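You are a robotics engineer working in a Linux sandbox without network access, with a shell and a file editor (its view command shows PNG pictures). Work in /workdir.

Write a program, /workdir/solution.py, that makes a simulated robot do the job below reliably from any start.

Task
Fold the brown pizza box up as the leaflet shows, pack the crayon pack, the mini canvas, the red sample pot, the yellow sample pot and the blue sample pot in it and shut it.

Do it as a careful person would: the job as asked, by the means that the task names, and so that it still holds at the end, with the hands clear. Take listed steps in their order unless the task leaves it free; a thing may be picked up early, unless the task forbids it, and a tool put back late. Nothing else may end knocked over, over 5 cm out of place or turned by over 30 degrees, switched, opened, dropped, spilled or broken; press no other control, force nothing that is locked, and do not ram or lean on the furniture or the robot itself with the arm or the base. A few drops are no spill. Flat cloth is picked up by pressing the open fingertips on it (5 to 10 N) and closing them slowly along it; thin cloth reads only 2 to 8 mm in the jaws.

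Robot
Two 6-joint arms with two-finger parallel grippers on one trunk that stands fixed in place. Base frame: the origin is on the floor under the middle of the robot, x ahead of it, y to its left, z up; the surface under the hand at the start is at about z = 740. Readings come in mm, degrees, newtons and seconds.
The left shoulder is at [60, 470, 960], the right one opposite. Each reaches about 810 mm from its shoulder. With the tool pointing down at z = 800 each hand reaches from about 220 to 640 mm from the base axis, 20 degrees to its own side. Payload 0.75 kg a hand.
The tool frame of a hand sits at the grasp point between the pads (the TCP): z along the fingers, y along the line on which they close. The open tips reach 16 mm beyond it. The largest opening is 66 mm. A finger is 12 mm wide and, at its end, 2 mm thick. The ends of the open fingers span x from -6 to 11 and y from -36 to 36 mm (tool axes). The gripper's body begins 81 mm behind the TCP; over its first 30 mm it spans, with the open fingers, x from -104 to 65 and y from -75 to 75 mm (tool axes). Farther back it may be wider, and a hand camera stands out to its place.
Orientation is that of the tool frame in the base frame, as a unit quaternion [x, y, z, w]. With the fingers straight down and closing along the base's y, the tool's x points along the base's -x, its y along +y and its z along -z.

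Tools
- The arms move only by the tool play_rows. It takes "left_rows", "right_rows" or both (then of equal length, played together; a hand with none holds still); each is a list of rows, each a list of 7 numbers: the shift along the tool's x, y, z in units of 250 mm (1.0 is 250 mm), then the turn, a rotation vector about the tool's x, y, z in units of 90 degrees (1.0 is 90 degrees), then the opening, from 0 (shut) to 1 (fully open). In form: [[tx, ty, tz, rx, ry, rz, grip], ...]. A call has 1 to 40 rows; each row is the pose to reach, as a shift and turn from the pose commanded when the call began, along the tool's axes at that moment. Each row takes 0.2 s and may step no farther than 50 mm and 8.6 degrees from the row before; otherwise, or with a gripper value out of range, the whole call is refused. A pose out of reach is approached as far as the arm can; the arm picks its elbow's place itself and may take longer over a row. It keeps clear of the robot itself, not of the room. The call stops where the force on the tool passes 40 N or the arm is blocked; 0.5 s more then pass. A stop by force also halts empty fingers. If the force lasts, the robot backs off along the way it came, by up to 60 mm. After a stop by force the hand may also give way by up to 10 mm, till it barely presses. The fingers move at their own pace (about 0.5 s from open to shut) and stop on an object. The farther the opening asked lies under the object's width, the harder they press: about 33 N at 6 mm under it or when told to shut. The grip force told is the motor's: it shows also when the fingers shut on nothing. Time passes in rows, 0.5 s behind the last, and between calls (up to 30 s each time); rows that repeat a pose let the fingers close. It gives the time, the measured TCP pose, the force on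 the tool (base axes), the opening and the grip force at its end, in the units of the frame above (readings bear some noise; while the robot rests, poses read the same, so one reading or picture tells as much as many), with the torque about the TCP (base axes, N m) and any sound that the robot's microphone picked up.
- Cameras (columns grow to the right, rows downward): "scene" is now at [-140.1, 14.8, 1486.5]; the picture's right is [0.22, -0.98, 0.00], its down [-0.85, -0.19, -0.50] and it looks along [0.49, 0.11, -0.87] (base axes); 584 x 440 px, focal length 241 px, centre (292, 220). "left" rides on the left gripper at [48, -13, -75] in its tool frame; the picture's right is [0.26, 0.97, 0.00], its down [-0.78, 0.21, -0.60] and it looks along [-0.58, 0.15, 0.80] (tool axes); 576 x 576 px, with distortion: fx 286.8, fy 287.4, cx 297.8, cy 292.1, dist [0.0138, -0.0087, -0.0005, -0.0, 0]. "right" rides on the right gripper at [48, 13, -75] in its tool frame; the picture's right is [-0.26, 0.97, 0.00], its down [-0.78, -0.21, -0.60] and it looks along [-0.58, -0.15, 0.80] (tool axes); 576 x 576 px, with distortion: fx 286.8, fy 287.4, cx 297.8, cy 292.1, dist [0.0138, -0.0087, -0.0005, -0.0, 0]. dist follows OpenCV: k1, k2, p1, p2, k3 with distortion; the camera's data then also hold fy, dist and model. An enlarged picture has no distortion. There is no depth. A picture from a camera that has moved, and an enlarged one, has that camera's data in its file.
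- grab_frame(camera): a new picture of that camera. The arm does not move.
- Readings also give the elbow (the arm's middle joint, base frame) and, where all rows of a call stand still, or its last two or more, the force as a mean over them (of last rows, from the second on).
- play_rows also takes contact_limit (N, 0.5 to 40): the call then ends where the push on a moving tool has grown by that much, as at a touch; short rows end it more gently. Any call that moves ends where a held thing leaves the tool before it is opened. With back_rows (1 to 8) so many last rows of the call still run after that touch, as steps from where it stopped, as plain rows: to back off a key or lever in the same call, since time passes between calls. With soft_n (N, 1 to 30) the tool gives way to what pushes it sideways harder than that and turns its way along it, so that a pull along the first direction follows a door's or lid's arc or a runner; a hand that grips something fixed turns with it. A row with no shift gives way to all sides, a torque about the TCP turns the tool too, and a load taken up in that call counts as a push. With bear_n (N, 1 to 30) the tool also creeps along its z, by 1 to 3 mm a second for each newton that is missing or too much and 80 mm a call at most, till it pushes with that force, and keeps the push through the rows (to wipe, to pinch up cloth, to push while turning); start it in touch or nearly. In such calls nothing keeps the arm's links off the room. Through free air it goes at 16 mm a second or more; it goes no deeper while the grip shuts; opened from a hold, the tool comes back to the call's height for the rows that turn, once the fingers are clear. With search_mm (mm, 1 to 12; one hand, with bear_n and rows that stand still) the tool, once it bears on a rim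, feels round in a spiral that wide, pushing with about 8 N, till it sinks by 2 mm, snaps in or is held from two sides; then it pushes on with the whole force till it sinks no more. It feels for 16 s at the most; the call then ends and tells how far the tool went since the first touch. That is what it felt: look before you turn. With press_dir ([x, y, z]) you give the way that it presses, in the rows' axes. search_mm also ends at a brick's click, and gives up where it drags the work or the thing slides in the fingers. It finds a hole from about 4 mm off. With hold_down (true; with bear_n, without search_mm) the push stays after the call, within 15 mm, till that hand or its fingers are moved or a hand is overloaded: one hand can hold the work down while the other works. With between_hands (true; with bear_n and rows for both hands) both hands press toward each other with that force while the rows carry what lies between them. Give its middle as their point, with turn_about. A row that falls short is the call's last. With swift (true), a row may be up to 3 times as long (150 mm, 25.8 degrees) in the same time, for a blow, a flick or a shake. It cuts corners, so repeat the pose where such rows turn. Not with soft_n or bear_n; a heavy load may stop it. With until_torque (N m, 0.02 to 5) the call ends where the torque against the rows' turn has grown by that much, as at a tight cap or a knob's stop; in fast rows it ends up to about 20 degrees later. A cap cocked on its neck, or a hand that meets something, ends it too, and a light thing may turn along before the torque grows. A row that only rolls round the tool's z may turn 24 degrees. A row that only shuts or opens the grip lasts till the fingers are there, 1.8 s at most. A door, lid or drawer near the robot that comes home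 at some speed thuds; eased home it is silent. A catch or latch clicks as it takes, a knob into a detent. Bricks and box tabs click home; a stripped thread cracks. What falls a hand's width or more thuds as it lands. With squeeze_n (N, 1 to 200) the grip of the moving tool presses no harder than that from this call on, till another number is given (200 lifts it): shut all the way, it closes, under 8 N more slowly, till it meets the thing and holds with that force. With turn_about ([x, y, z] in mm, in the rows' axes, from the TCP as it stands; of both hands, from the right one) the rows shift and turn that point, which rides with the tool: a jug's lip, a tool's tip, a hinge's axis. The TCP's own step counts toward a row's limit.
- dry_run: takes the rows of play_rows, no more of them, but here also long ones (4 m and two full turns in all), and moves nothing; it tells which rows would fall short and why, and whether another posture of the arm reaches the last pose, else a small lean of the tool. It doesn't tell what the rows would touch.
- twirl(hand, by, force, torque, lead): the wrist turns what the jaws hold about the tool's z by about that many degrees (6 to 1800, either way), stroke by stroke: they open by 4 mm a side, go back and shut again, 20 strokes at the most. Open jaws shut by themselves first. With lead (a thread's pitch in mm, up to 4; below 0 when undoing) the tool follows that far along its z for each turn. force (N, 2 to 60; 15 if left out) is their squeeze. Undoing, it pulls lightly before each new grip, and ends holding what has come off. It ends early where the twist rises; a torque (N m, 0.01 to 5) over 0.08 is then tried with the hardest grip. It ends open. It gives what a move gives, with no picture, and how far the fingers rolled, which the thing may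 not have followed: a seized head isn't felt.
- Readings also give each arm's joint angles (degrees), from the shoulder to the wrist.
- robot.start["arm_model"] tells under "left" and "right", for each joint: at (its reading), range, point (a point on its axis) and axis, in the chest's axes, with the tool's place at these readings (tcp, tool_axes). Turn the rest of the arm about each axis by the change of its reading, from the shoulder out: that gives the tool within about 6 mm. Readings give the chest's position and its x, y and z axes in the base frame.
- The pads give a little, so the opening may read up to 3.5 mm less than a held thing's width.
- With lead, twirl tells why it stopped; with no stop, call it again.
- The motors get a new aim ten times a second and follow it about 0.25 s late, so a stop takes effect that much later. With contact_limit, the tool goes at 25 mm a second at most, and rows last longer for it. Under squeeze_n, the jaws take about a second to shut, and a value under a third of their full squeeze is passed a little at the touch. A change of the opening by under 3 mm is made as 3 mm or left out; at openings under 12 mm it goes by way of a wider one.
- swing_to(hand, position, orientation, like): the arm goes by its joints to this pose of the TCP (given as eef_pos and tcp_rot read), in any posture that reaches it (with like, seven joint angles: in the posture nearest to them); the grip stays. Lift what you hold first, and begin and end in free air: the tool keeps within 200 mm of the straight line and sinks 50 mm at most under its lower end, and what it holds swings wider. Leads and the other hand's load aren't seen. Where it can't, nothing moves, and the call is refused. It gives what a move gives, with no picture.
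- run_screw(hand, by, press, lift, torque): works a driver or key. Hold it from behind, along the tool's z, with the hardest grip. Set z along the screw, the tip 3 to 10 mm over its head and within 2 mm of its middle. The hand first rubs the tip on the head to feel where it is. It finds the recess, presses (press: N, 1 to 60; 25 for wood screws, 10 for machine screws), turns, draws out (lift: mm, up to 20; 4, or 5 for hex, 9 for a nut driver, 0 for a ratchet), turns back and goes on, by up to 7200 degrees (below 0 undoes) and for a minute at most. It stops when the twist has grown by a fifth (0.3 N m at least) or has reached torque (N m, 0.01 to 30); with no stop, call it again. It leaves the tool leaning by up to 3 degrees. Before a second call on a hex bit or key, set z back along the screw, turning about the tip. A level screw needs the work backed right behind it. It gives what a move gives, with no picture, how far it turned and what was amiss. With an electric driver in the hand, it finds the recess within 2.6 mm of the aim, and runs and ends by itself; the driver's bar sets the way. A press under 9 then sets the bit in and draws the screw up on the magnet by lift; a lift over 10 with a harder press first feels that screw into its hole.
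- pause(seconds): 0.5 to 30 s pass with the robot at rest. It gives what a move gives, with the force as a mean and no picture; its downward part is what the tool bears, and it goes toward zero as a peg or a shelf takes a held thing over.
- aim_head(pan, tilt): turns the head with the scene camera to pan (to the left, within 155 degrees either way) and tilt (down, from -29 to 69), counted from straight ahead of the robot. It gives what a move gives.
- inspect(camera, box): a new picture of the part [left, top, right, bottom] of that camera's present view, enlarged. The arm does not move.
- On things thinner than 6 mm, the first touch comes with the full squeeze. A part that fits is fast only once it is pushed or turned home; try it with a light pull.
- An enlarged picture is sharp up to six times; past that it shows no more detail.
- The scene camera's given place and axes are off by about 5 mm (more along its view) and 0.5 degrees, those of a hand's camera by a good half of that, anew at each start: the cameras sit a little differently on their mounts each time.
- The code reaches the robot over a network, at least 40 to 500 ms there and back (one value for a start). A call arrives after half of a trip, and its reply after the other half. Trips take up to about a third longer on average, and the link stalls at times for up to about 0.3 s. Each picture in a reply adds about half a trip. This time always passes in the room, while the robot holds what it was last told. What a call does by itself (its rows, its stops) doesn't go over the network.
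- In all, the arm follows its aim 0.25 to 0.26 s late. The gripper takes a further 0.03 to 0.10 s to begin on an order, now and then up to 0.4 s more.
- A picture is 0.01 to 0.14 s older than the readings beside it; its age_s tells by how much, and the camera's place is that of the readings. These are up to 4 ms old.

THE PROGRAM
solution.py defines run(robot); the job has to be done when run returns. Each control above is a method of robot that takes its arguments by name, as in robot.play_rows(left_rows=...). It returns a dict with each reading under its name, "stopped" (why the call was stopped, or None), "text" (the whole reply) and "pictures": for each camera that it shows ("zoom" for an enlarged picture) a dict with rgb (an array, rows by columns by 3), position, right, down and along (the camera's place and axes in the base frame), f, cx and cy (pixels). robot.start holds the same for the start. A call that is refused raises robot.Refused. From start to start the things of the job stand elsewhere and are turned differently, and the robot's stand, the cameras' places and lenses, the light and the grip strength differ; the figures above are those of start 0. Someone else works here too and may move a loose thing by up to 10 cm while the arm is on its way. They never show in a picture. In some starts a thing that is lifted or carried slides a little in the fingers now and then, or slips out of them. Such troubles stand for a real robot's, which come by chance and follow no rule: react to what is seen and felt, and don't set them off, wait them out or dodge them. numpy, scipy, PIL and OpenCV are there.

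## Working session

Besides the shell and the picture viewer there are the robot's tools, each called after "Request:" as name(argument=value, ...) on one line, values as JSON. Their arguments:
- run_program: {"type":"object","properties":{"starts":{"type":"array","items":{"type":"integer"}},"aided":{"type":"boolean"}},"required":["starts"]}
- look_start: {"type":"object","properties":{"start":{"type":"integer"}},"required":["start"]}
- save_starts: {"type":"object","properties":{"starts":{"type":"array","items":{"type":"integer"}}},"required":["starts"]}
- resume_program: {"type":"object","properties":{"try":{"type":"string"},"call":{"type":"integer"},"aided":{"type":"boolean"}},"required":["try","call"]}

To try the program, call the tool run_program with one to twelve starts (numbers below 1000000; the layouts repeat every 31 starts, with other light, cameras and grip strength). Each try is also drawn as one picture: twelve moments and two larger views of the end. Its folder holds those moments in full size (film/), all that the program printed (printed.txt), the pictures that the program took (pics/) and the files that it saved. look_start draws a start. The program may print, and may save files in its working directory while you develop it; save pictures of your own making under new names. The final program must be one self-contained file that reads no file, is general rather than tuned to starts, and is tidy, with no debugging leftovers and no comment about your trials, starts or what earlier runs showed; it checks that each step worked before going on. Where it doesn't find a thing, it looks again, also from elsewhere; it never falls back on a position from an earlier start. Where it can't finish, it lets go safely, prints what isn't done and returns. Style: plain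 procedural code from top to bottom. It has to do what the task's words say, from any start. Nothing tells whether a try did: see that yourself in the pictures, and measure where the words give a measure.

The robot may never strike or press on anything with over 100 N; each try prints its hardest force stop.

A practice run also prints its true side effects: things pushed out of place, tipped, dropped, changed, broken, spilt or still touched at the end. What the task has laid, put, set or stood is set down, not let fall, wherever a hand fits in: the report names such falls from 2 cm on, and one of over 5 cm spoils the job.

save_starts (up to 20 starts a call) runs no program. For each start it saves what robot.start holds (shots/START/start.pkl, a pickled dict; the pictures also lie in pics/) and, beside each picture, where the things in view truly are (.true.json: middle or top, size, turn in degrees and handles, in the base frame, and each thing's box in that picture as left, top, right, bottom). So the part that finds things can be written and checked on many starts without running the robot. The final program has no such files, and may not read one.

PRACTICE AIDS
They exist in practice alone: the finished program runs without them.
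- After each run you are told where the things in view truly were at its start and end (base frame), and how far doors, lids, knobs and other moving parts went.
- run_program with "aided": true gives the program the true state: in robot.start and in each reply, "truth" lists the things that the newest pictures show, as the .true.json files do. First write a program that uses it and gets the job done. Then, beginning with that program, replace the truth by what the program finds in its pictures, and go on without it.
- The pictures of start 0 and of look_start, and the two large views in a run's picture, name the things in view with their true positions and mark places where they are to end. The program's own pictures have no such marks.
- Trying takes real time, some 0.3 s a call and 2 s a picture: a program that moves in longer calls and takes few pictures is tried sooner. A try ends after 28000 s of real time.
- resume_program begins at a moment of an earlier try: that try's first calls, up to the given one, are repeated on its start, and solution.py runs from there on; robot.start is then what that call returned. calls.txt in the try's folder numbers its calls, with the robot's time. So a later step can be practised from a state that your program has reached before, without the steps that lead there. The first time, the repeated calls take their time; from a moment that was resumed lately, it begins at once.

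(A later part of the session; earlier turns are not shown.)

```bash
cd /workdir && cat src/g_fold.py
```

```text
# ---------------------------------------------------------------- fingertips on the card

PINS = {  # hand, place on the card, heading and angle of the fingers' lean, force
    'near half of the base': ('right', (-45, -25), 70, 30, 26),
    'far half of the base': ('right', (38, -25), 80, 32, 26),
    'base from the front': ('right', (0, -75), 64, 30, 26),
    'base from the back': ('left', (0, 52), -90, 25, 19),
    'front of the base': ('left', (35, -57), -82, 30, 22),
    'near half of the lid': ('right', (-10, 165), 70, 30, 24),
    'far half of the lid': ('right', (20, 165), 64, 36, 24)}


def tip(point, R, side=0, gap=0., push=(0, 0, 0)):
    """The way point that puts a fingertip (side -1 or 1; 0 for midway) at a point, all given in the box's frame."""
    Q = rz(S['box']['yaw'])
    return at_box(point) - Q @ R @ vec(3, side * gap / 2, 16), Q @ R, gap, Q @ vec(*push)


def tip_now(hand, side):
    p, R = pose(hand)
    return in_box(p + R @ vec(3, side * opening(hand) / 2, 16))


def leaning(toward, angle):
    """The turn that makes upright fingers point that much toward a level direction."""
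    return turn(np.cross(UP, toward) * -angle)


def raised(point, height):
    return (point[0] + height * UP,) + tuple(point[1:3])


def angle_of(name):
    return S['box'].get(name, 0.)


def check_unmoved():
    if observe() > 12:
        raise Hitch('the box has been moved')


def pin_way(name):
    """The way down to a pin, with the lean turned aside where the wrist would otherwise come straight."""
    hand, at, toward, tilt, force = PINS[name]
    for aside in (0, 14, 28, 42):
        way = rz(toward + aside * SIDE[hand]) @ U
        R = leaning(way, tilt) @ frame(-UP, way * SIDE[hand])
        points = [tip((*at, z), R, push=-f * UP) for z, f in ((70, 0), (12, 0), (-1, 0), (-1, force))]
        if all(q is None or q[4] > 10 for q in (inverse(hand, *point[:2]) for point in points)):
            break
    return points


def pin(name):
    """Hold the card down on the table with one hand's shut fingers."""
    hand = PINS[name][0]
    if S['pinned'].get(hand) != name:
        park(HANDS[hand == 'left'])
        lift_off(hand)
        travel(hand, *pin_way(name)[0])
        check_unmoved()
        move(hand, *pin_way(name)[1:], step=8, squeeze_n=200)
        S['pinned'][hand] = name
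        st(hand, 'pin')
    check_unmoved()


def steer(hand, point, most=10.):
    """Go to a point against a load, learning the push that it takes."""
    p, R, gap, push = point
    for _ in range(3):
        move(hand, (p, R, gap, push), step=6)
        at, axes = pose(hand)
        miss = p + 16 * R[:, 2] - at - 16 * axes[:, 2]
        if norm(miss) < 2:
            return
        push = push + 0.6 * miss
        push *= min(1, most / norm(push))


def lead_along(hand, way):
    """Aim where the hand is, with the joints' friction taken up for a motion this way."""
    S['aim'][hand] = joints(hand)
    p, R = aim(hand)
    ahead = inverse(hand, p + way, R)
    if ahead is not None:
        S['lean'][hand] = np.clip((ahead - S['aim'][hand]) / 0.02, -1, 1)


# ---------------------------------------------------------------- sides, wings and flap

# A flat panel is first lifted by a point of its edge that is in line with the pin, so that the card does not twist
# away. The finger presses into the edge with one corner, the one that lies lowest as the hand leans along the edge.
# The panel is then bent over at a point of its crease where the hands are clear of each other.
Fold = collections.namedtuple('Fold', 'hand pin edge into inner_finger corner skew firm crease inward length overbend least')
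FOLDS = {
    'far side': Fold('left', 'near half of the base', (142.3, 10), -U, 1, V, 24, 12, (91, 65), -U, 51.3, 152, 78),
    'near side': Fold('left', 'far half of the base', (-142.3, 10), U, -1, V, 14, 12.5, (-91, 70), U, 51.3, 152, 78),
    'front': Fold('right', 'front of the base', (-90.5, -135), U, -1, -V, 9, 11, (0, -94.6), V, 52, None, 35),
    'far wing': Fold('left', 'near half of the lid', (131.5, 210), -U, 1, V, 22, 11.5, (87.5, 275), -U, 44, 162, 86),
    'near wing': Fold('left', 'far half of the lid', (-131.5, 215), U, -1, V, 9, 13, (-87.5, 280), U, 44, 162, 86),
    'flap': Fold('left', 'far half of the lid', (20, 373), -V, -1, -U, 5, 11.5, (0, 328.8), -V, 44.2, 105, 45)}


def fold_axes(f, lean):
    return leaning(f.into, lean) @ leaning(-f.corner, f.skew) @ frame(-UP, f.inner_finger * f.into)


def edge_way(f):
    """Down to the table just outside a panel's edge."""
    R = turn(np.cross(f.corner, f.into) * 10) @ fold_axes(f, 8)
    return [tip(vec(*f.edge, z) - 4.5 * f.into, R, -f.inner_finger, 66, -down * UP) for z, down in ((70, 0), (12, 0), (4, 0), (-1, 4))]


def lift_by_edge(name):
    """Feel along the table for a flat panel's edge, press on that and swing it up, so that it stays ajar.
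    A next try will press less firmly if the box has given way, and more firmly if it has not."""
    f, Q = FOLDS[name], rz(S['box']['yaw'])
    firm, outer, edge = S['firm'].get(name, f.firm), -f.inner_finger, vec(*f.edge, 0)
    travel(f.hand, *edge_way(f)[0])
    move(f.hand, *edge_way(f)[1:], step=10)
    felt, force = [tip_now(f.hand, outer)], firm
    while len(felt) < 6 and (felt[-1] - edge) @ f.into < 5:
        lead_along(f.hand, Q @ f.into)
        move(f.hand, pose(f.hand) + (66, Q @ (force * f.into - 5 * UP)), step=3)
        felt.append(tip_now(f.hand, outer))
        if (felt[-1] - felt[-2]) @ f.into < 0.6:
            if (edge - felt[-1]) @ f.into < 3:
                break
            force += 2
    log('feel', firm, *[vec((p - edge) @ f.into, p[2]).round(1) for p in felt])
    lead_along(f.hand, Q @ f.into)
    R, arm = Q.T @ pose(f.hand)[1], f.inward * ((edge + 6 * f.corner - vec(*f.crease, 0)) @ f.inward)
    way = [tip(felt[-1], R, outer, 66, firm * f.into - 6 * UP)] * 2
    for angle in (5, 14, 25, 37, 49, 60)[:6 if f.overbend else 5]:
        swing = turn(np.cross(UP, f.inward) * angle)
        way.append(tip(felt[-1] - arm + swing @ arm, R, outer, 66, swing @ (firm * f.into + 1.5 * UP)))
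    move(f.hand, *way, step=12)
    p, R = pose(f.hand)
    move(f.hand, (p + Q @ (8 * UP - 12 * f.into), R), (p + Q @ (40 * UP - 25 * f.into), R))
    if name == 'front':
        park(f.hand)
    gave_way = observe(name, hand=f.hand) > 6
    S['firm'][name] = max(8, firm - 2.5) if gave_way else firm + 2 if firm < 16 else 10


def bend_way(f, start):
    """From outside a panel that stands ajar by this angle, in under its edge and over with it."""
    def at(x, z, lean=0, push=(0, 0)):
        return tip(vec(*f.crease, z) + x * f.inward, fold_axes(f, lean), -f.inner_finger, 66, push[0] * f.inward + push[1] * UP)
    start, r = min(start, 50), f.length - (14 if f.overbend < 155 else 10)
    under = min(f.length * sin(start) + 1, 14)
    marks = [(-f.length - 6, 70, 6), (-f.length - 6, 14, 6), (-f.length - 6, f.length * sin(start) - under, 6, (0, -3 * (under < 14)))]
    for a in (start, start, *np.arange(start + 8, 51, 8)):
        push = 5 * cos(a), -5 * sin(a) - 2 * (a == start and under < 14)
        marks.append((-f.length * cos(a), f.length * sin(a) - under, 6, push))
    marks += [(-r * cos(a), r * sin(a) + 1, 0, (0, -3 * (a > 120))) for a in (70, 90, *np.linspace(min(115, f.overbend), f.overbend, 3))]
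    marks += [(min(0.6, -cos(f.overbend)) * r, 0.85 * r), (-25, r + 2), (-30, 110)]
    return [at(*mark) for mark in marks]


def fold(name):
    """Raise a panel and bend it over so far that it springs back to where it should stand."""
    f = FOLDS[name]
    pin(f.pin)
    if angle_of(name) < 8:
        lift_by_edge(name)
        if angle_of(name) < 4:
            return False
    if angle_of(name) > 0.7 * f.least:
        f = f._replace(overbend=min(f.overbend + 6, 166))
    way = bend_way(f, angle_of(name))
    travel(f.hand, *way[0])
    move(f.hand, way[1])
    move(f.hand, *way[2:-3], step=7)
    steer(f.hand, way[-4])
    call('pause', seconds=2)
    move(f.hand, *way[-3:], step=10)
    observe(name, hand=f.hand)
    return angle_of(name) >= f.least


# ---------------------------------------------------------------- ears

EARS = {'%s %s ear' % (END[end], wall): (end, side) for wall, side in (('back', 1), ('front', -1)) for end in (FAR, NEAR)}
EAR_PIN = {1: 'base from the front', -1: 'base from the back'}


def ear_way(name, start=-27, depth=22):
    """One fingertip sweeps the ear round till it stands across the box; the other then bends it on into the box."""
    end, wall = EARS[name]
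    side = -end * wall
    R = leaning(-wall * V, 22) @ frame(-UP, wall * U)
    marks = [(-1, start, -45, 66, 75), (-1, start, -45, 66, 13), (-1, 0, -47, 66, 13), (-1, 18, -43, 60, 13), (-1, 32, -29, 50, 13),
             (-1, 36, -10, 40, 13), (-1, 27, 3, 40, 13), (-1, 27, 3, 14, 13), (1, 39, -10, 14, 13), (1, 39, -10, 56, 13),
             (1, 40, 12, 47, 13), (1, 32, 30, 36, 13),
             (1, depth, 40, depth + 1.5, 13), (1, 32, 30, 40, 13), (1, 42, 12, 50, 13), (1, 42, -12, 55, 13), (1, 42, -12, 55, 105)]
    return [tip((end * (91 - x), wall * (92.2 - y), z), R, finger * side, gap) for finger, x, y, gap, z in marks]


def fold_ear(name):
    hand = 'left' if EARS[name][1] == 1 else 'right'
    pin(EAR_PIN[EARS[name][1]])
    way = ear_way(name, -27 if angle_of(name) < 15 else -14, 22 if angle_of(name) < 50 else 17)
    travel(hand, *way[0])
    for point, step in zip(way[1:13], (12, 8, 8, 8, 8, 6, 4, 6, 3, 6, 6, 6)):
        move(hand, point, step=step)
    call('pause', seconds=3)
    move(hand, *way[13:], step=12)
    observe(name, PANELS[name][0], hand=hand)
    if angle_of(name) < 75:
        park(hand)
        observe(name)
    return angle_of(name) >= 75


# ---------------------------------------------------------------- the front wall

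def front_tip(finger, x, z, gap, tilt, push=(0, 0)):
    """The inner (1) or outer (-1) fingertip x inward of the front wall's crease."""
    return tip((0, x - 94.6, z), leaning(V, tilt) @ frame(-UP, V), finger, gap, (0, *push))


def wall_way():
    marks = ((-116, 90, 40), (-114, 6, 40), (-97, 14, 40), (-85, 38, 40), (-62, 55, 40), (-35, 52, 30), (-2, 40, 15), (-40, 45, 15), (-70, 120, 15))
    return [front_tip(-1, x, z, 66, tilt) for x, z, tilt in marks]


def roll_way(begun=False):
    """The outer finger backs the front wall while the inner one draws the tongue over and down inside it."""
    if begun:
        marks = [(-30, 135, 66, 40), (-30, 86, 66, 40), (10, 84, 66, 40), (46, 84, 66, 40), (21, 66, 38, 40), (12, 57, 24, 40, (0, -5)),
                 (11, 53, 22, 40, (0, -8)), (21, 53, 33, 40, (0, -5))]
    else:
        marks = [(-95, 125, 40, 40), (-90, 60, 40, 40), (-60, 78, 40, 40), (-30, 94, 40, 40), (-5, 99, 40, 40), (10, 96, 40, 40, (2, -1)),
                 (18, 88, 40, 40, (2, -3)), (21, 77, 40, 40, (1, -3)), (21, 66, 38, 40, (0, -5)), (21, 58, 35, 40, (0, -5)), (21, 53, 33, 40, (0, -5))]
    marks += [(36, 54, 50, 35, (0, -3)), (44, 40, 54, 25, (0, -3)), (40, 25, 47, 15, (0, -3)), (32, 14, 37, 6, (0, -3)), (25, 7, 29, 0, (0, -3)),
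              (16, 7, 18, 0, (0, -1)), (9, 8, 10, 0), (5.5, 8, 3, 0), (5.5, 7, 6, 0, (0, -15)), (15, 14, 25, 0), (15, 100, 25, 0)]
    return [front_tip(1, *mark) for mark in marks]


def ridge_way():
    return [tip((0, -91.6, z), frame(-UP, -U), push=-force * UP) for z, force in ((100, 0), (57, 0), (53.5, 5), (53.5, 18), (58, 0), (120, 0))]


def raise_front():
    """Lift the front wall ajar by its edge, get a finger under its tongue and stand it up."""
    if angle_of('front') < 7:
        pin(FOLDS['front'].pin)
        lift_by_edge('front')
        if angle_of('front') < 6:
            return False
    pin('base from the back')
    way = wall_way()
    travel('right', *way[0])
    for point in way[1:7]:
        move('right', point, step=10)
    call('pause', seconds=2)
    move('right', *way[7:])
    observe('front', hand='right')
    return angle_of('front') > FOLDS['front'].least


def roll_front():
    """Roll the tongue over the front ears and press its tabs home."""
    pin('base from the back')
    S['heard'] = ''
    way = roll_way(angle_of('top') + angle_of('inner') > 50)
    travel('right', *way[0])
    for point in way[1:]:
        move('right', point, step=6 if point is not way[-1] else 15, squeeze_n=200)
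    S['box'].update(front=90., top=88., inner=92.)
    observe('front', hand='right')
    if angle_of('front') < 80:
        S['box'].update(top=55., inner=40.)
        observe('front', 'inner', 'top', hand='right')
        return False
    S['box'].update({name: 90. for name in ('front', 'top', 'inner', 'near side', 'far side', 'near front ear', 'far front ear')})
    for _ in range(2):
        way = ridge_way()
        travel('right', *way[0])
        move('right', *way[1:4], step=8)
        move('right', *way[4:])
        if 'click' in S['heard']:
            return True
    return False


# ---------------------------------------------------------------- back wall and lid

BACK_CREASE = vec(0, 94.6, 0)


def front_grip_way():
    R = frame(-UP, V)
    return [tip((0, -92.2, z), R, 0, gap, -force * UP) for z, gap, force in ((90, 30, 0), (30, 30, 0), (30, 0, 0), (30, 0, 10))]


def wing_grip(angle, gap, back=0.):
    """The fingers about the near wing, with the back wall and the lid swung up by an angle."""
    swing, R = turn(U * angle), leaning(-V, 28) @ frame(-UP, -U)
    return tip(BACK_CREASE + swing @ (vec(-87.5, 170, 15) - back * R[:, 2]), swing @ R, 0, gap)


def behind(x, z):
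    """The left hand's shut fingers, coming from behind the box, x ahead of the back wall's crease."""
    return tip(BACK_CREASE + vec(0, -x, z), leaning(-V, 48) @ frame(-UP, -U))


def under_lid(angle):
    return behind(-205 * cos(angle) - 5 * sin(angle), 205 * sin(angle) - 5 * cos(angle))


def on_lid(angle, along):
    return behind(along * sin(angle) - 3 * cos(angle), 53 + along * cos(angle) + 3 * sin(angle))


def backstop_way():
    return [tip((0, v, z), leaning(V, 45) @ frame(-UP, U), 0, 66) for v, z in ((-140, 90), (-115, 35), (-100, 35))]


def cage(slope, along, under, forward_push=0., down=0.):
    """One fingertip lies on the lid, which is open by the slope; the other is along it and under it, at the flap."""
    ahead, below = vec(0, -cos(slope), sin(slope)), vec(0, -sin(slope), -cos(slope))
    upper, lower = 147 * ahead - below, along * ahead + under * below
    R = frame(np.cross(upper - lower, U), upper - lower)
    return tip(BACK_CREASE + 53 * UP + lower, R, -1, min(66, norm(upper - lower)), (0, forward_push, -down))


def tuck_way():
    return [cage(*mark) for mark in ((22, 192, 27), (21, 177, 28, 2), (16, 177, 28, 2), (12, 178, 27, 2, 1), (8, 179, 20, 1, 2),
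                                     (7, 200, 15, 0, 2), (3, 208, 2, 0, 2), (-1.5, 210, -6, 0, 4))]


def raise_back():
    """Stand the back wall up with the lid on it; it then sinks back halfway."""
    park('left')
    lift_off('right')
    travel('right', *front_grip_way()[0])
    check_unmoved()
    for point in front_grip_way()[1:]:
        move('right', point, squeeze_n=200)
    observe()
    if angle_of('back') < 15:
        travel('left', *wing_grip(0, 50, 80))
        move('left', wing_grip(0, 50))
        move('left', wing_grip(0, 0), squeeze_n=200)
        move('left', *[wing_grip(a, 0) for a in range(10, 71, 10)])
        call('pause', seconds=1)
        move('left', *[wing_grip(a, 0) for a in (60, 50, 40, 30, 24)])
        move('left', wing_grip(24, 50))
        move('left', wing_grip(24, 50, 70))
        observe('back')
    if angle_of('back') > 9:
        travel('left', *behind(-300, 170))
        move('left', behind(-300, 20), behind(-205, 20), *[under_lid(a) for a in (20, 30, 50, 70, 86, 94)])
        call('pause', seconds=1)
        move('left', *[under_lid(a) for a in (70, 55, 38, 24)], behind(-300, 60), behind(-310, 170), step=12)
    park('right')
    observe('back', 'lid')
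    return angle_of('back') > 17


def shut_lid():
    """The left hand brings the lid down against the right; the right takes it over and tucks the flap in."""
    park('left')
    lift_off('right')
    observe('back', 'lid')
    travel('right', *backstop_way()[0])
    move('right', *backstop_way()[1:])
    travel('left', *behind(-300, 170))
    move('left', behind(-300, 50), under_lid(18), *[under_lid(a) for a in (30, 45, 55, 70, 86)], on_lid(15, 150))
    for angle, along in ((30, 140), (40, 125), (50, 110), (60, 95), (67, 85)):
        move('left', on_lid(angle, along), step=8)
    S['box'].update(back=90., lid=65.)
    move('right', *backstop_way()[1::-1], raised(backstop_way()[0], 60))
    observe('lid', 'flap')
    travel('right', *raised(cage(23, 214, 27), 60))
    move('right', raised(cage(23, 214, 27), 30), cage(23, 208, 27), step=8)
    move('left', behind(40, 110), behind(-20, 80), behind(-15, 38), behind(-2, 38), step=10)
    observe('lid')
    for point in tuck_way():
        move('right', point, step=5)
        st('right', 'tuck')
    move('right', raised(pose('right'), 15), step=5)
    move('right', raised(pose('right'), 80))
    move('left', behind(-30, 38), behind(-50, 120))
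    S['box'].update(back=90., lid=90., flap=88.)
    observe('lid', hand='right')
    return angle_of('lid') > 86
```

```bash
cd /workdir && cat src/f_look.py src/d_things.py; sed -n 1,150p src/c_see.py
```

```text
# ---------------------------------------------------------------- finding the blank, calibration

def find_blank():
    """Find the flat blank with the scene camera. Gives an enlarged view of it."""
    for attempt in range(3):
        S['whole'] = grab('scene')
        S['box'] = search_card(S['whole'], dict(x=400., y=100., yaw=0.), range(-180, 180, 4))
        view = enlarge(np.concatenate(card_shapes(S['box'])))
        S['box'] = search_card(view, S['box'], range(-4, 5), 25, 0.8)
        view['match'] = match_freely(view, S['box'], (10, 6, 3, 3))
        if view['match']:
            return view
        call('aim_head', pan=30 * attempt - 15, tilt=52)
    raise GiveUp('the flat box is not to be seen')


def find_room():
    """Find the leaflet and the table's edges."""
    for attempt in range(3):
        view = enlarge(block((230, 760), (-400, 800), (TABLE,)), 20 * attempt)
        S['table'], S['leaflet'] = find_table(view), find_leaflet(view)
        log('room', S['table'], S['leaflet'])
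        if S['leaflet'] is not None:
            return
    raise GiveUp('the leaflet is not to be seen')


def viewpoints(hand):
    """Poses, as unlike each other as may be, from which the hand's camera sees much of the blank."""
    random, tree, found = np.random.default_rng(0), obstacles(hand), []
    for _ in range(3000):
        p = vec(random.uniform(280, 480), S['box']['y'] + random.uniform(-350, 300), TABLE + random.uniform(130, 260))
        target = at_box((random.uniform(-60, 60), random.uniform(-80, 200), 0))
        R = frame(target - p, rz(random.uniform(0, 360)) @ U) @ ry(15)
        q = inverse(hand, p, R)
        if joint_room(q) > 10 and reach_left(hand, p, R) > 0 and q[4] > 15 and abs(q[3]) < 60 and abs(q[5]) < 125 and R[2, 2] < -0.6:
            points = arm_points(hand, q, 66)
            if points[:, 2].min() > TABLE + 95 and clearance(points, tree, 50) == 50:
                found.append(q)
        if len(found) == 80:
            break
    chosen = found[:1]
    while len(chosen) < min(12, len(found)):
        chosen.append(max(found, key=lambda q: min(norm((q - c) * [2, 2, 2, 1, 1, 0.6]) for c in chosen)))
    return sorted(chosen[:8], key=lambda q: q[5]) + chosen[8:]


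def match_from_hand(view):
    """Match the blank in a picture from a hand whose pose may be far off."""
    box = S['box']
    seen = search_card(view, box, range(-10, 11, 2), 70, 2.5)
    swing = rz(box['yaw'] - seen['yaw'])
    view['R'], view['t'] = swing @ view['R'], swing @ (view['t'] - [seen['x'], seen['y'], 0]) + [box['x'], box['y'], 0]
    view['match'] = match_freely(view, box, (20, 14, 9, 6, 3, 3))
    return view['match']


def adjust(views):
    """Fit the blank's place, the cameras' mounts and the joints' offsets to all views at once."""
    cameras = ('scene',) + HANDS

    def unpack(x):
        return dict(zip(POSE, x)), dict(zip(HANDS, x[3:15].reshape(2, 6))), dict(zip(cameras, x[15:].reshape(3, 6)))

    def residuals(x):
        box, offset, mount = unpack(x)
        points = rim_in_place(box)[0]
        for view in views:
            locate(view, offset, mount)
        return np.concatenate([misfit(view, points, view['match']) * (3 if view['camera'] == 'scene' else 1) for view in views])
    x = np.concatenate([[S['box'][k] for k in POSE]] + [S['offset'][h] for h in HANDS] + [S['mount'][c] for c in cameras])
    prior = np.r_[x[:3], np.zeros(30)]
    spread = np.r_[50, 50, 10, [2.] * 12, [0.4] * 3, [5.] * 3, ([0.25] * 3 + [3.] * 3) * 2]
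    for scale in (30, 5, 2, 1.5):
        x, _, r = solve(residuals, x, prior, spread, scale, 2)
    before = S['offset']
    S['box'], S['offset'], S['mount'] = unpack(x)
    for h in HANDS:
        S['aim'][h] = S['aim'][h] + S['offset'][h] - before[h]
    return np.median(abs(r))


def calibrate():
    """Learn where the hands and cameras truly are from pictures of the flat blank."""
    views = [find_blank()]
    find_room()
    for hand in HANDS:
        good = 0
        for q in viewpoints(hand):
            travel(hand, *forward(hand, q))
            view = grab(hand)
            if match_from_hand(view):
                views.append(view)
                good += 1
                if good in (1, 3):
                    adjust(views)
            log('view', hand, view['expected'], view['match'] and len(view['match'][0]))
            if good == 8:
                break
        park(hand)
        if good < 4:
            raise Hitch('the %s camera does not show the flat box where it was' % hand)
    error = adjust(views)
    last = enlarge(np.concatenate(card_shapes(S['box'])))
    still = (abs(misfit(last, rim_in_place(S['box'])[0], match_edges(last, S['box'], 4))) < 1).sum() / max(1, last['expected'])
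    log('calibrated', error, still, S['box'], S['offset'], S['mount'])
    if error > 1.2 or still < 0.7:
        raise Hitch('the cameras do not agree on where the box lies')
    find_room()


# ---------------------------------------------------------------- looking at the work

def observe(*loose, hand=None):
    """Measure the box's place and the angles of the loose creases anew. Gives how far the box has moved."""
    before = S['box']
    for attempt in range(3):
        views = [enlarge(np.concatenate(card_shapes(before)), 25 + 60 * attempt)] + ([grab(hand)] if hand else [])
        for stray in (0, 30, 140):
            box, share, _ = measure_box(views, before, loose, stray)
            note(before, box, loose, share, stray)
            if share > 0.55:
                S['box'] = box
                return max(np.hypot(box['x'] - before['x'], box['y'] - before['y']), 3 * abs(box['yaw'] - before['yaw']))
        if attempt:
            for h in HANDS:
                park(h)
            hand = None
    raise GiveUp('the box is not to be made out')


def lookouts():
    """Poses from which the hands' cameras look over the table, part by part."""
    for hand, ys in (('right', (-220, -20)), ('left', (180, 400))):
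        for y in ys:
            for x in (330, 450):
                ahead = unit((vec(x, y, 0) - shoulder(hand)) * [1, 1, 0])
                yield hand, vec(x, y, TABLE + 210) - S['random'].uniform(60, 130) * ahead, frame(-UP, np.cross(UP, ahead))


def seek(names):
    """Find things with the scene camera, and what it does not show with the hands' cameras."""
    def look_in(view, middle, within):
        for name in names:
            if name not in S['things']:
                place = spot(view, name, middle, within, 0, list(S['things'].items()))
                if place is not None:
                    S['things'][name] = place
        return all(name in S['things'] for name in names)
    if not names:
        return
    for name in names:
        S['things'].pop(name, None)
    for y in S['table'][1] + vec(230, 650):
        if look_in(enlarge([vec(470, y, TABLE)], 250), (470, y), 270):
            return
    for hand, p, R in lookouts():
        park(HANDS[hand == 'left'])
        lift_off(hand)
        travel(hand, p, R, 66)
        if look_in(grab(hand), p - 90 * R[:, 0], 230):
            return


# ---------------------------------------------------------------- the things, the leaflet and the table

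GREY, GREEN, TEAL, CARDBOARD = (0, 0), (-0.35, -0.1), (-0.9, 0.05), (0.25, -0.35)
RED, ORANGE, YELLOW, BLUE, VIOLET = (0.7, 0.05), (0.45, -0.4), (0.15, -0.7), (-0.25, 0.6), (0.15, 0.55)
STRIPES = [(x - 3.2, x + 3.2, -39, 17, hue) for x, hue in
           zip(np.linspace(-17, 17, 6), (RED, ORANGE, YELLOW, (-0.5, -0.3), BLUE, VIOLET))]
THINGS = {
    'crayon pack': dict(size=(50, 92, 17), look=(50, 92, GREEN, STRIPES)),
    'mini canvas': dict(size=(51, 76, 16), look=(57, 82, GREY, [
        (-25.5, 25.5, -38, 38, (0.55, -0.35)), (-25.5, 25.5, -18, -2, (-0.55, 0)), (-25.5, 25.5, -2, 24, (0.2, -0.55))])),
    'red sample pot': dict(size=(34, 34, 19), look=(30, 30, GREY, [(10.7, RED)])),
    'yellow sample pot': dict(size=(34, 34, 19), look=(30, 30, GREY, [(10.7, YELLOW)])),
    'blue sample pot': dict(size=(34, 34, 19), look=(30, 30, GREY, [(10.7, BLUE)]))}
LEAFLET = dict(size=(180, 420, 265), lean=0.53, drawn_at=45.,
               look=(110, 400, GREY, [(-40, 40, -137, -69, CARDBOARD), (-30, 30, 62, 144, CARDBOARD)]))


def is_round(name):
    return 'pot' in name


def print_of(look, cell):
    """Hues (log red over green, log blue over green) of a print: a ground with discs and rectangles on it."""
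    width, length, ground, patches = look
    x, y = [(np.arange(4 * round(size / cell)) - 2 * round(size / cell) + 0.5) * cell / 4 for size in (width, length)]
    x, y = np.meshgrid(x, y, indexing='ij')
    hues = np.tile(np.float32(ground), x.shape + (1,))
    for *shape, hue in patches:
        hues[np.hypot(x, y) < shape[0] if len(shape) == 1 else (x > shape[0]) & (x < shape[1]) & (y > shape[2]) & (y < shape[3])] = hue
    return cv2.GaussianBlur(cv2.resize(hues, None, fx=0.25, fy=0.25, interpolation=cv2.INTER_AREA), (0, 0), 0.7)


def find_print(view, look, z, middle, within, turns, cell, allowed=None):
    """Where on a level plane the picture is most like a print. Gives the likeness, the place and the turn."""
    if 'hues' not in view:
        logs = np.log(view['rgb'] + 12)
        view['hues'] = np.dstack([logs[..., 0] - logs[..., 1], logs[..., 2] - logs[..., 1]])
    wanted = print_of(look, cell)
    count = int(within / cell)
    xs, ys = [(np.arange(size + 2 * count) - count - (size - 1) / 2) * cell for size in wanted.shape[:2]]
    grid = np.stack(np.meshgrid(xs, ys, [0.], indexing='ij'), -1)[:, :, 0]
    shifts = np.stack(np.meshgrid(*[np.arange(-count, count + 1) * cell] * 2, [0.], indexing='ij'), -1)[:, :, 0]
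    origin, best = vec(middle[0], middle[1], z), (0., vec(*middle[:2]), 0.)
    for yaw in turns:
        pixels = project(view, grid @ rz(yaw).T + origin)
        hues = sample(view['hues'], pixels, 0) if cell > 2.5 else sample(view['hues'], pixels)
        hues[sample(view['hidden'], pixels, 1) > 0] = 0
        score = cv2.matchTemplate(hues, wanted, cv2.TM_CCOEFF_NORMED)
        score *= np.clip(cv2.matchTemplate(hues, wanted, cv2.TM_CCOEFF) / wanted.var((0, 1)).sum() / wanted[..., 0].size / 0.12, 0, 1)
        places = shifts @ rz(yaw).T + origin
        if allowed:
            score *= allowed(places)
        i, j = np.unravel_index(score.argmax(), score.shape)
        if score[i, j] > best[0]:
            best = float(score[i, j]), places[i, j, :2], float(yaw)
    return best


def distance_to(name, place, points):
    """How far level points lie outside a thing that stands at this place."""
    local = (points[..., :2] - place[:2]) @ rz(place[2])[:2, :2]
    half = vec(*THINGS[name]['size'][:2]) / 2
    if is_round(name):
        return norm(local, axis=-1) - half[0]
    beyond = abs(local) - half
    return norm(np.maximum(beyond, 0), axis=-1) + np.minimum(beyond.max(-1), 0)


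def spot(view, name, middle, within, lift=0., others=()):
    """A thing's x, y and turn, or None if it is not seen within that distance of the middle."""
    look, z = THINGS[name]['look'], TABLE + THINGS[name]['size'][2] + lift

    def allowed(places):
        return np.all([distance_to(other, place, places) > 8 for other, place in others], axis=0)
    turns = [0.] if is_round(name) else np.arange(0, 360, 10.)
    score, at, yaw = find_print(view, look, z, middle, within, turns, 2 if is_round(name) else 3, allowed if others else None)
    for step, cell in ((2.5, 1.5), (0.7, 0.6)):
        score, at, yaw = find_print(view, look, z, at, 3 * cell, [0.] if is_round(name) else yaw + step * np.arange(-3, 4), cell)
    log('spot', view['camera'], name, score, at, yaw)
    return vec(*at, yaw) if score > (0.8 if is_round(name) and within > 20 else 0.7) else None


def find_leaflet(view):
    """The middle of the leaflet's foot and its turn, from the two drawings in its bottom row."""
    z = TABLE + LEAFLET['drawn_at']
    score, at, yaw = find_print(view, LEAFLET['look'], z, (650, 200), 330, np.arange(-16, 17, 2.), 4)
    score, at, yaw = find_print(view, LEAFLET['look'], z, at, 8, yaw + np.arange(-2, 2.1, 0.5), 2)
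    log('leaflet', score)
    return vec(*(at - rz(yaw)[:2, 0] * LEAFLET['drawn_at'] * LEAFLET['lean']), yaw + 1.5) if score > 0.6 else None


def find_table(view):
    """The table's near edge (x) and its right and left edges (y), or the limits of what is known of it."""
    def edge(light, seen, positions, default):
        step = np.where(seen[4:] & seen[:-4], np.log((light[4:] + 5) / (light[:-4] + 5)), np.nan)
        step = vec(*[np.nanpercentile(row, 65) if np.isfinite(row).sum() > 20 else 0 for row in step])
        return positions[2:-2][step.argmax()] if step.max() > 0.3 else default
    card, xs, ends = np.concatenate(card_shapes(S['box'])), np.arange(250, 520, 2.), []
    for way, default in ((-1, card[:, 1].min() - 150), (1, card[:, 1].max())):
        ys = S['box']['y'] + way * np.arange(650, 100, -2.)
        light, seen = from_above(view, view['light'], xs, ys)
        ends.append(edge(light.T, seen.T, ys, default))
    xs, ys = np.arange(150, S['box']['x'], 2.), np.arange(ends[0] + 10, ends[1] - 10, 4.)
    light, seen = from_above(view, view['light'], xs, ys)
    near = max(edge(light, seen, xs, 0.), xs[(seen.mean(1) > 0.4).argmax()] - 8)
    return (min(near, card[:, 0].min()), *ends)


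# ---------------------------------------------------------------- the card

CARD = 1.6
NEAR, FAR = -1, 1
END = {NEAR: 'near', FAR: 'far'}


def mirrored(half):
    return half + [(-u, v) for u, v in half[::-1]]


def card_panels():
    """Each panel's parent, a point on its crease, the way it leads off and its outline, all in the flat blank."""
    panels = {
        'base': (None, None, None, mirrored([(91, -94.6), (91, 94.6)])),
        'front': ('base', (0, -94.6), (0, -1), mirrored([(90.5, -146.6), (90.5, -94.6)])),
        'top': ('front', (0, -146.6), (0, -1), mirrored([(89, -151.5), (89, -146.6)])),
        'inner': ('top', (0, -151.5), (0, -1),
                  mirrored([(32.5, -201), (34.5, -203), (65.5, -203), (67.5, -201), (85, -201), (88, -151.5)])),
        'back': ('base', (0, 94.6), (0, 1), mirrored([(90.5, 94.6), (90.5, 146.6)])),
        'lid': ('back', (0, 146.6), (0, 1), mirrored([(87.5, 146.6), (87.5, 328.8)])),
        'flap': ('lid', (0, 328.8), (0, 1), mirrored([(82.5, 328.8), (71.5, 373)]))}
    for s, end in END.items():
        def own(outline):
            return [(s * u, v) for u, v in outline][::s]
        panels[end + ' side'] = ('base', (91 * s, 0), (s, 0), own([(91, -92.2), (142.3, -92.2), (142.3, 92.2), (91, 92.2)]))
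        panels[end + ' front ear'] = (end + ' side', (0, -92.2), (0, -1),
                                      own([(92.5, -92.2), (92.5, -150.5), (131, -150.5), (141, -131), (141, -92.2)]))
        panels[end + ' back ear'] = (end + ' side', (0, 92.2), (0, 1),
                                     own([(92.5, 92.2), (141, 92.2), (141, 128.5), (131, 148), (92.5, 148)]))
        panels[end + ' wing'] = ('lid', (87.5 * s, 0), (s, 0),
                                 own([(87.5, 149), (96, 152), (105, 159), (114, 170), (123, 184), (131.5, 201),
                                      (131.5, 306.5), (87.5, 323.5)]))
    return panels


PANELS = card_panels()


def rim_points(outline, step=4.):
    """Points along an outline, and the outward direction at each."""
    points, outward = [], []
    corners = np.c_[outline, np.zeros(len(outline))]
    for a, b in zip(corners, np.roll(corners, -1, 0)):
        length = norm(b - a)
        if length > 7:
            for t in np.linspace(2.5, length - 2.5, int(length / step)):
                points.append(a + (b - a) * t / length)
                outward.append(np.cross(b - a, UP) / length)
    return np.array(points), np.array(outward)


RIMS = {name: rim_points(panel[3]) for name, panel in PANELS.items()}
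OWNER = np.concatenate([[name] * len(RIMS[name][0]) for name in PANELS])
BOUNDS = {name: ConvexHull(panel[3]).equations for name, panel in PANELS.items()}


def with_children(names):
    family = list(names)
    for name, panel in PANELS.items():
        if panel[0] in family:
            family.append(name)
    return family


def placements(box):
    """Axes and origin that take each panel from the flat blank to its place. The box is a dict of its
    x, y and yaw and of the angles of its creases."""
    placed = {'base': (rz(box['yaw']), vec(box['x'], box['y'], TABLE + CARD / 2))}
    for name, (parent, point, way, _) in list(PANELS.items())[1:]:
        R, t = placed[parent]
        if box.get(name):
            bend, point = turn(vec(way[1], -way[0], 0) * box[name]), vec(*point, 0)
            R, t = R @ bend, t + R @ (point - bend @ point)
        placed[name] = R, t
    return placed


def at_box(point):
    box = S['box']
    return rz(box['yaw']) @ vec(*point) + [box['x'], box['y'], TABLE]


def in_box(points):
    box = S['box']
    return (points - [box['x'], box['y'], TABLE]) @ rz(box['yaw'])


def card_shapes(box, names=PANELS):
    placed = placements(box)
    return [np.array(PANELS[n][3]) @ placed[n][0][:, :2].T + placed[n][1] for n in names]


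# ---------------------------------------------------------------- pictures

DECK = (175., 836.)


def block(xs, ys, zs):
    return np.array([(x, y, z) for x in xs for y in ys for z in zs], float)


BODY = [block((-24, 26), (-77, 77), (-72, -102)), block((20, 66), (-28, 28), (-68, -96)),
        block((-112, -20), (-28, 28), (-88, -142)), block((-38, 38), (-36, 36), (-100, -230))]
FINGER = np.r_[block((-4, 10), (0, 3), (16,)), block((-27, 32), (2, 26), (-46,)), block((-22, 24), (3, 29), (-75,))]


def hand_shapes(p, R, width):
    """Convex pieces that hold the two fingers and the gripper's body."""
    fingers = [(FINGER + [0, width / 2, 0]) * [1, s, 1] for s in (-1, 1)]
    return [piece @ R.T + p for piece in fingers + BODY]


def arm_shapes(hand, q, width):
    points, axes, p, R = chain(hand, q)
    ball = np.r_[26 * block((-1, 1), (-1, 1), (-1, 1)), 45 * np.eye(3), -45 * np.eye(3)]
    return hand_shapes(p, R, width) + [np.r_[a + ball, b + ball] for a, b in ((points[0], points[2]), (points[2], points[3]))]


def colour_of(picture):
    """The picture as a pinhole camera takes it, and that camera's matrix."""
    K = np.array([[picture['f'], 0, picture['cx']], [0, picture.get('fy', picture['f']), picture['cy']], [0, 0, 1]])
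    rgb = np.asarray(picture['rgb'], np.float32)
    if 'dist' in picture:
        maps = cv2.initUndistortRectifyMap(K, np.asarray(picture['dist'], float), None, K, rgb.shape[1::-1], cv2.CV_32FC1)
        rgb = cv2.remap(rgb, *maps, cv2.INTER_LINEAR, borderMode=cv2.BORDER_REPLICATE)
    return cv2.GaussianBlur(rgb, (0, 0), 0.8), K


def view_of(camera, picture):
    rgb, K = colour_of(picture)
    U, _, V = np.linalg.svd(np.c_[picture['right'], picture['down'], picture['along']])
    view = dict(camera=camera, rgb=rgb, K=K, brown=(rgb[..., 0] - rgb[..., 2]) / (rgb.sum(2) + 30), light=rgb.mean(2),
                given=(U @ V, np.array(picture['position'], float)),
                joints={h: read_joints(h) for h in HANDS}, width={h: opening(h) for h in HANDS})
    if camera in HANDS:
        p, R = forward(camera, view['joints'][camera])
        view['given'] = R.T @ view['given'][0], R.T @ (view['given'][1] - p)
    locate(view, S['offset'], S['mount'])
    view['hidden'] = hidden_in(view)
    return view


def locate(view, offset, mount):
    """Put the view's camera where the calibration has it."""
    camera = view['camera']
    R, t = view['given']
    R, t = R @ turn(mount[camera][:3]), t + mount[camera][3:]
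```

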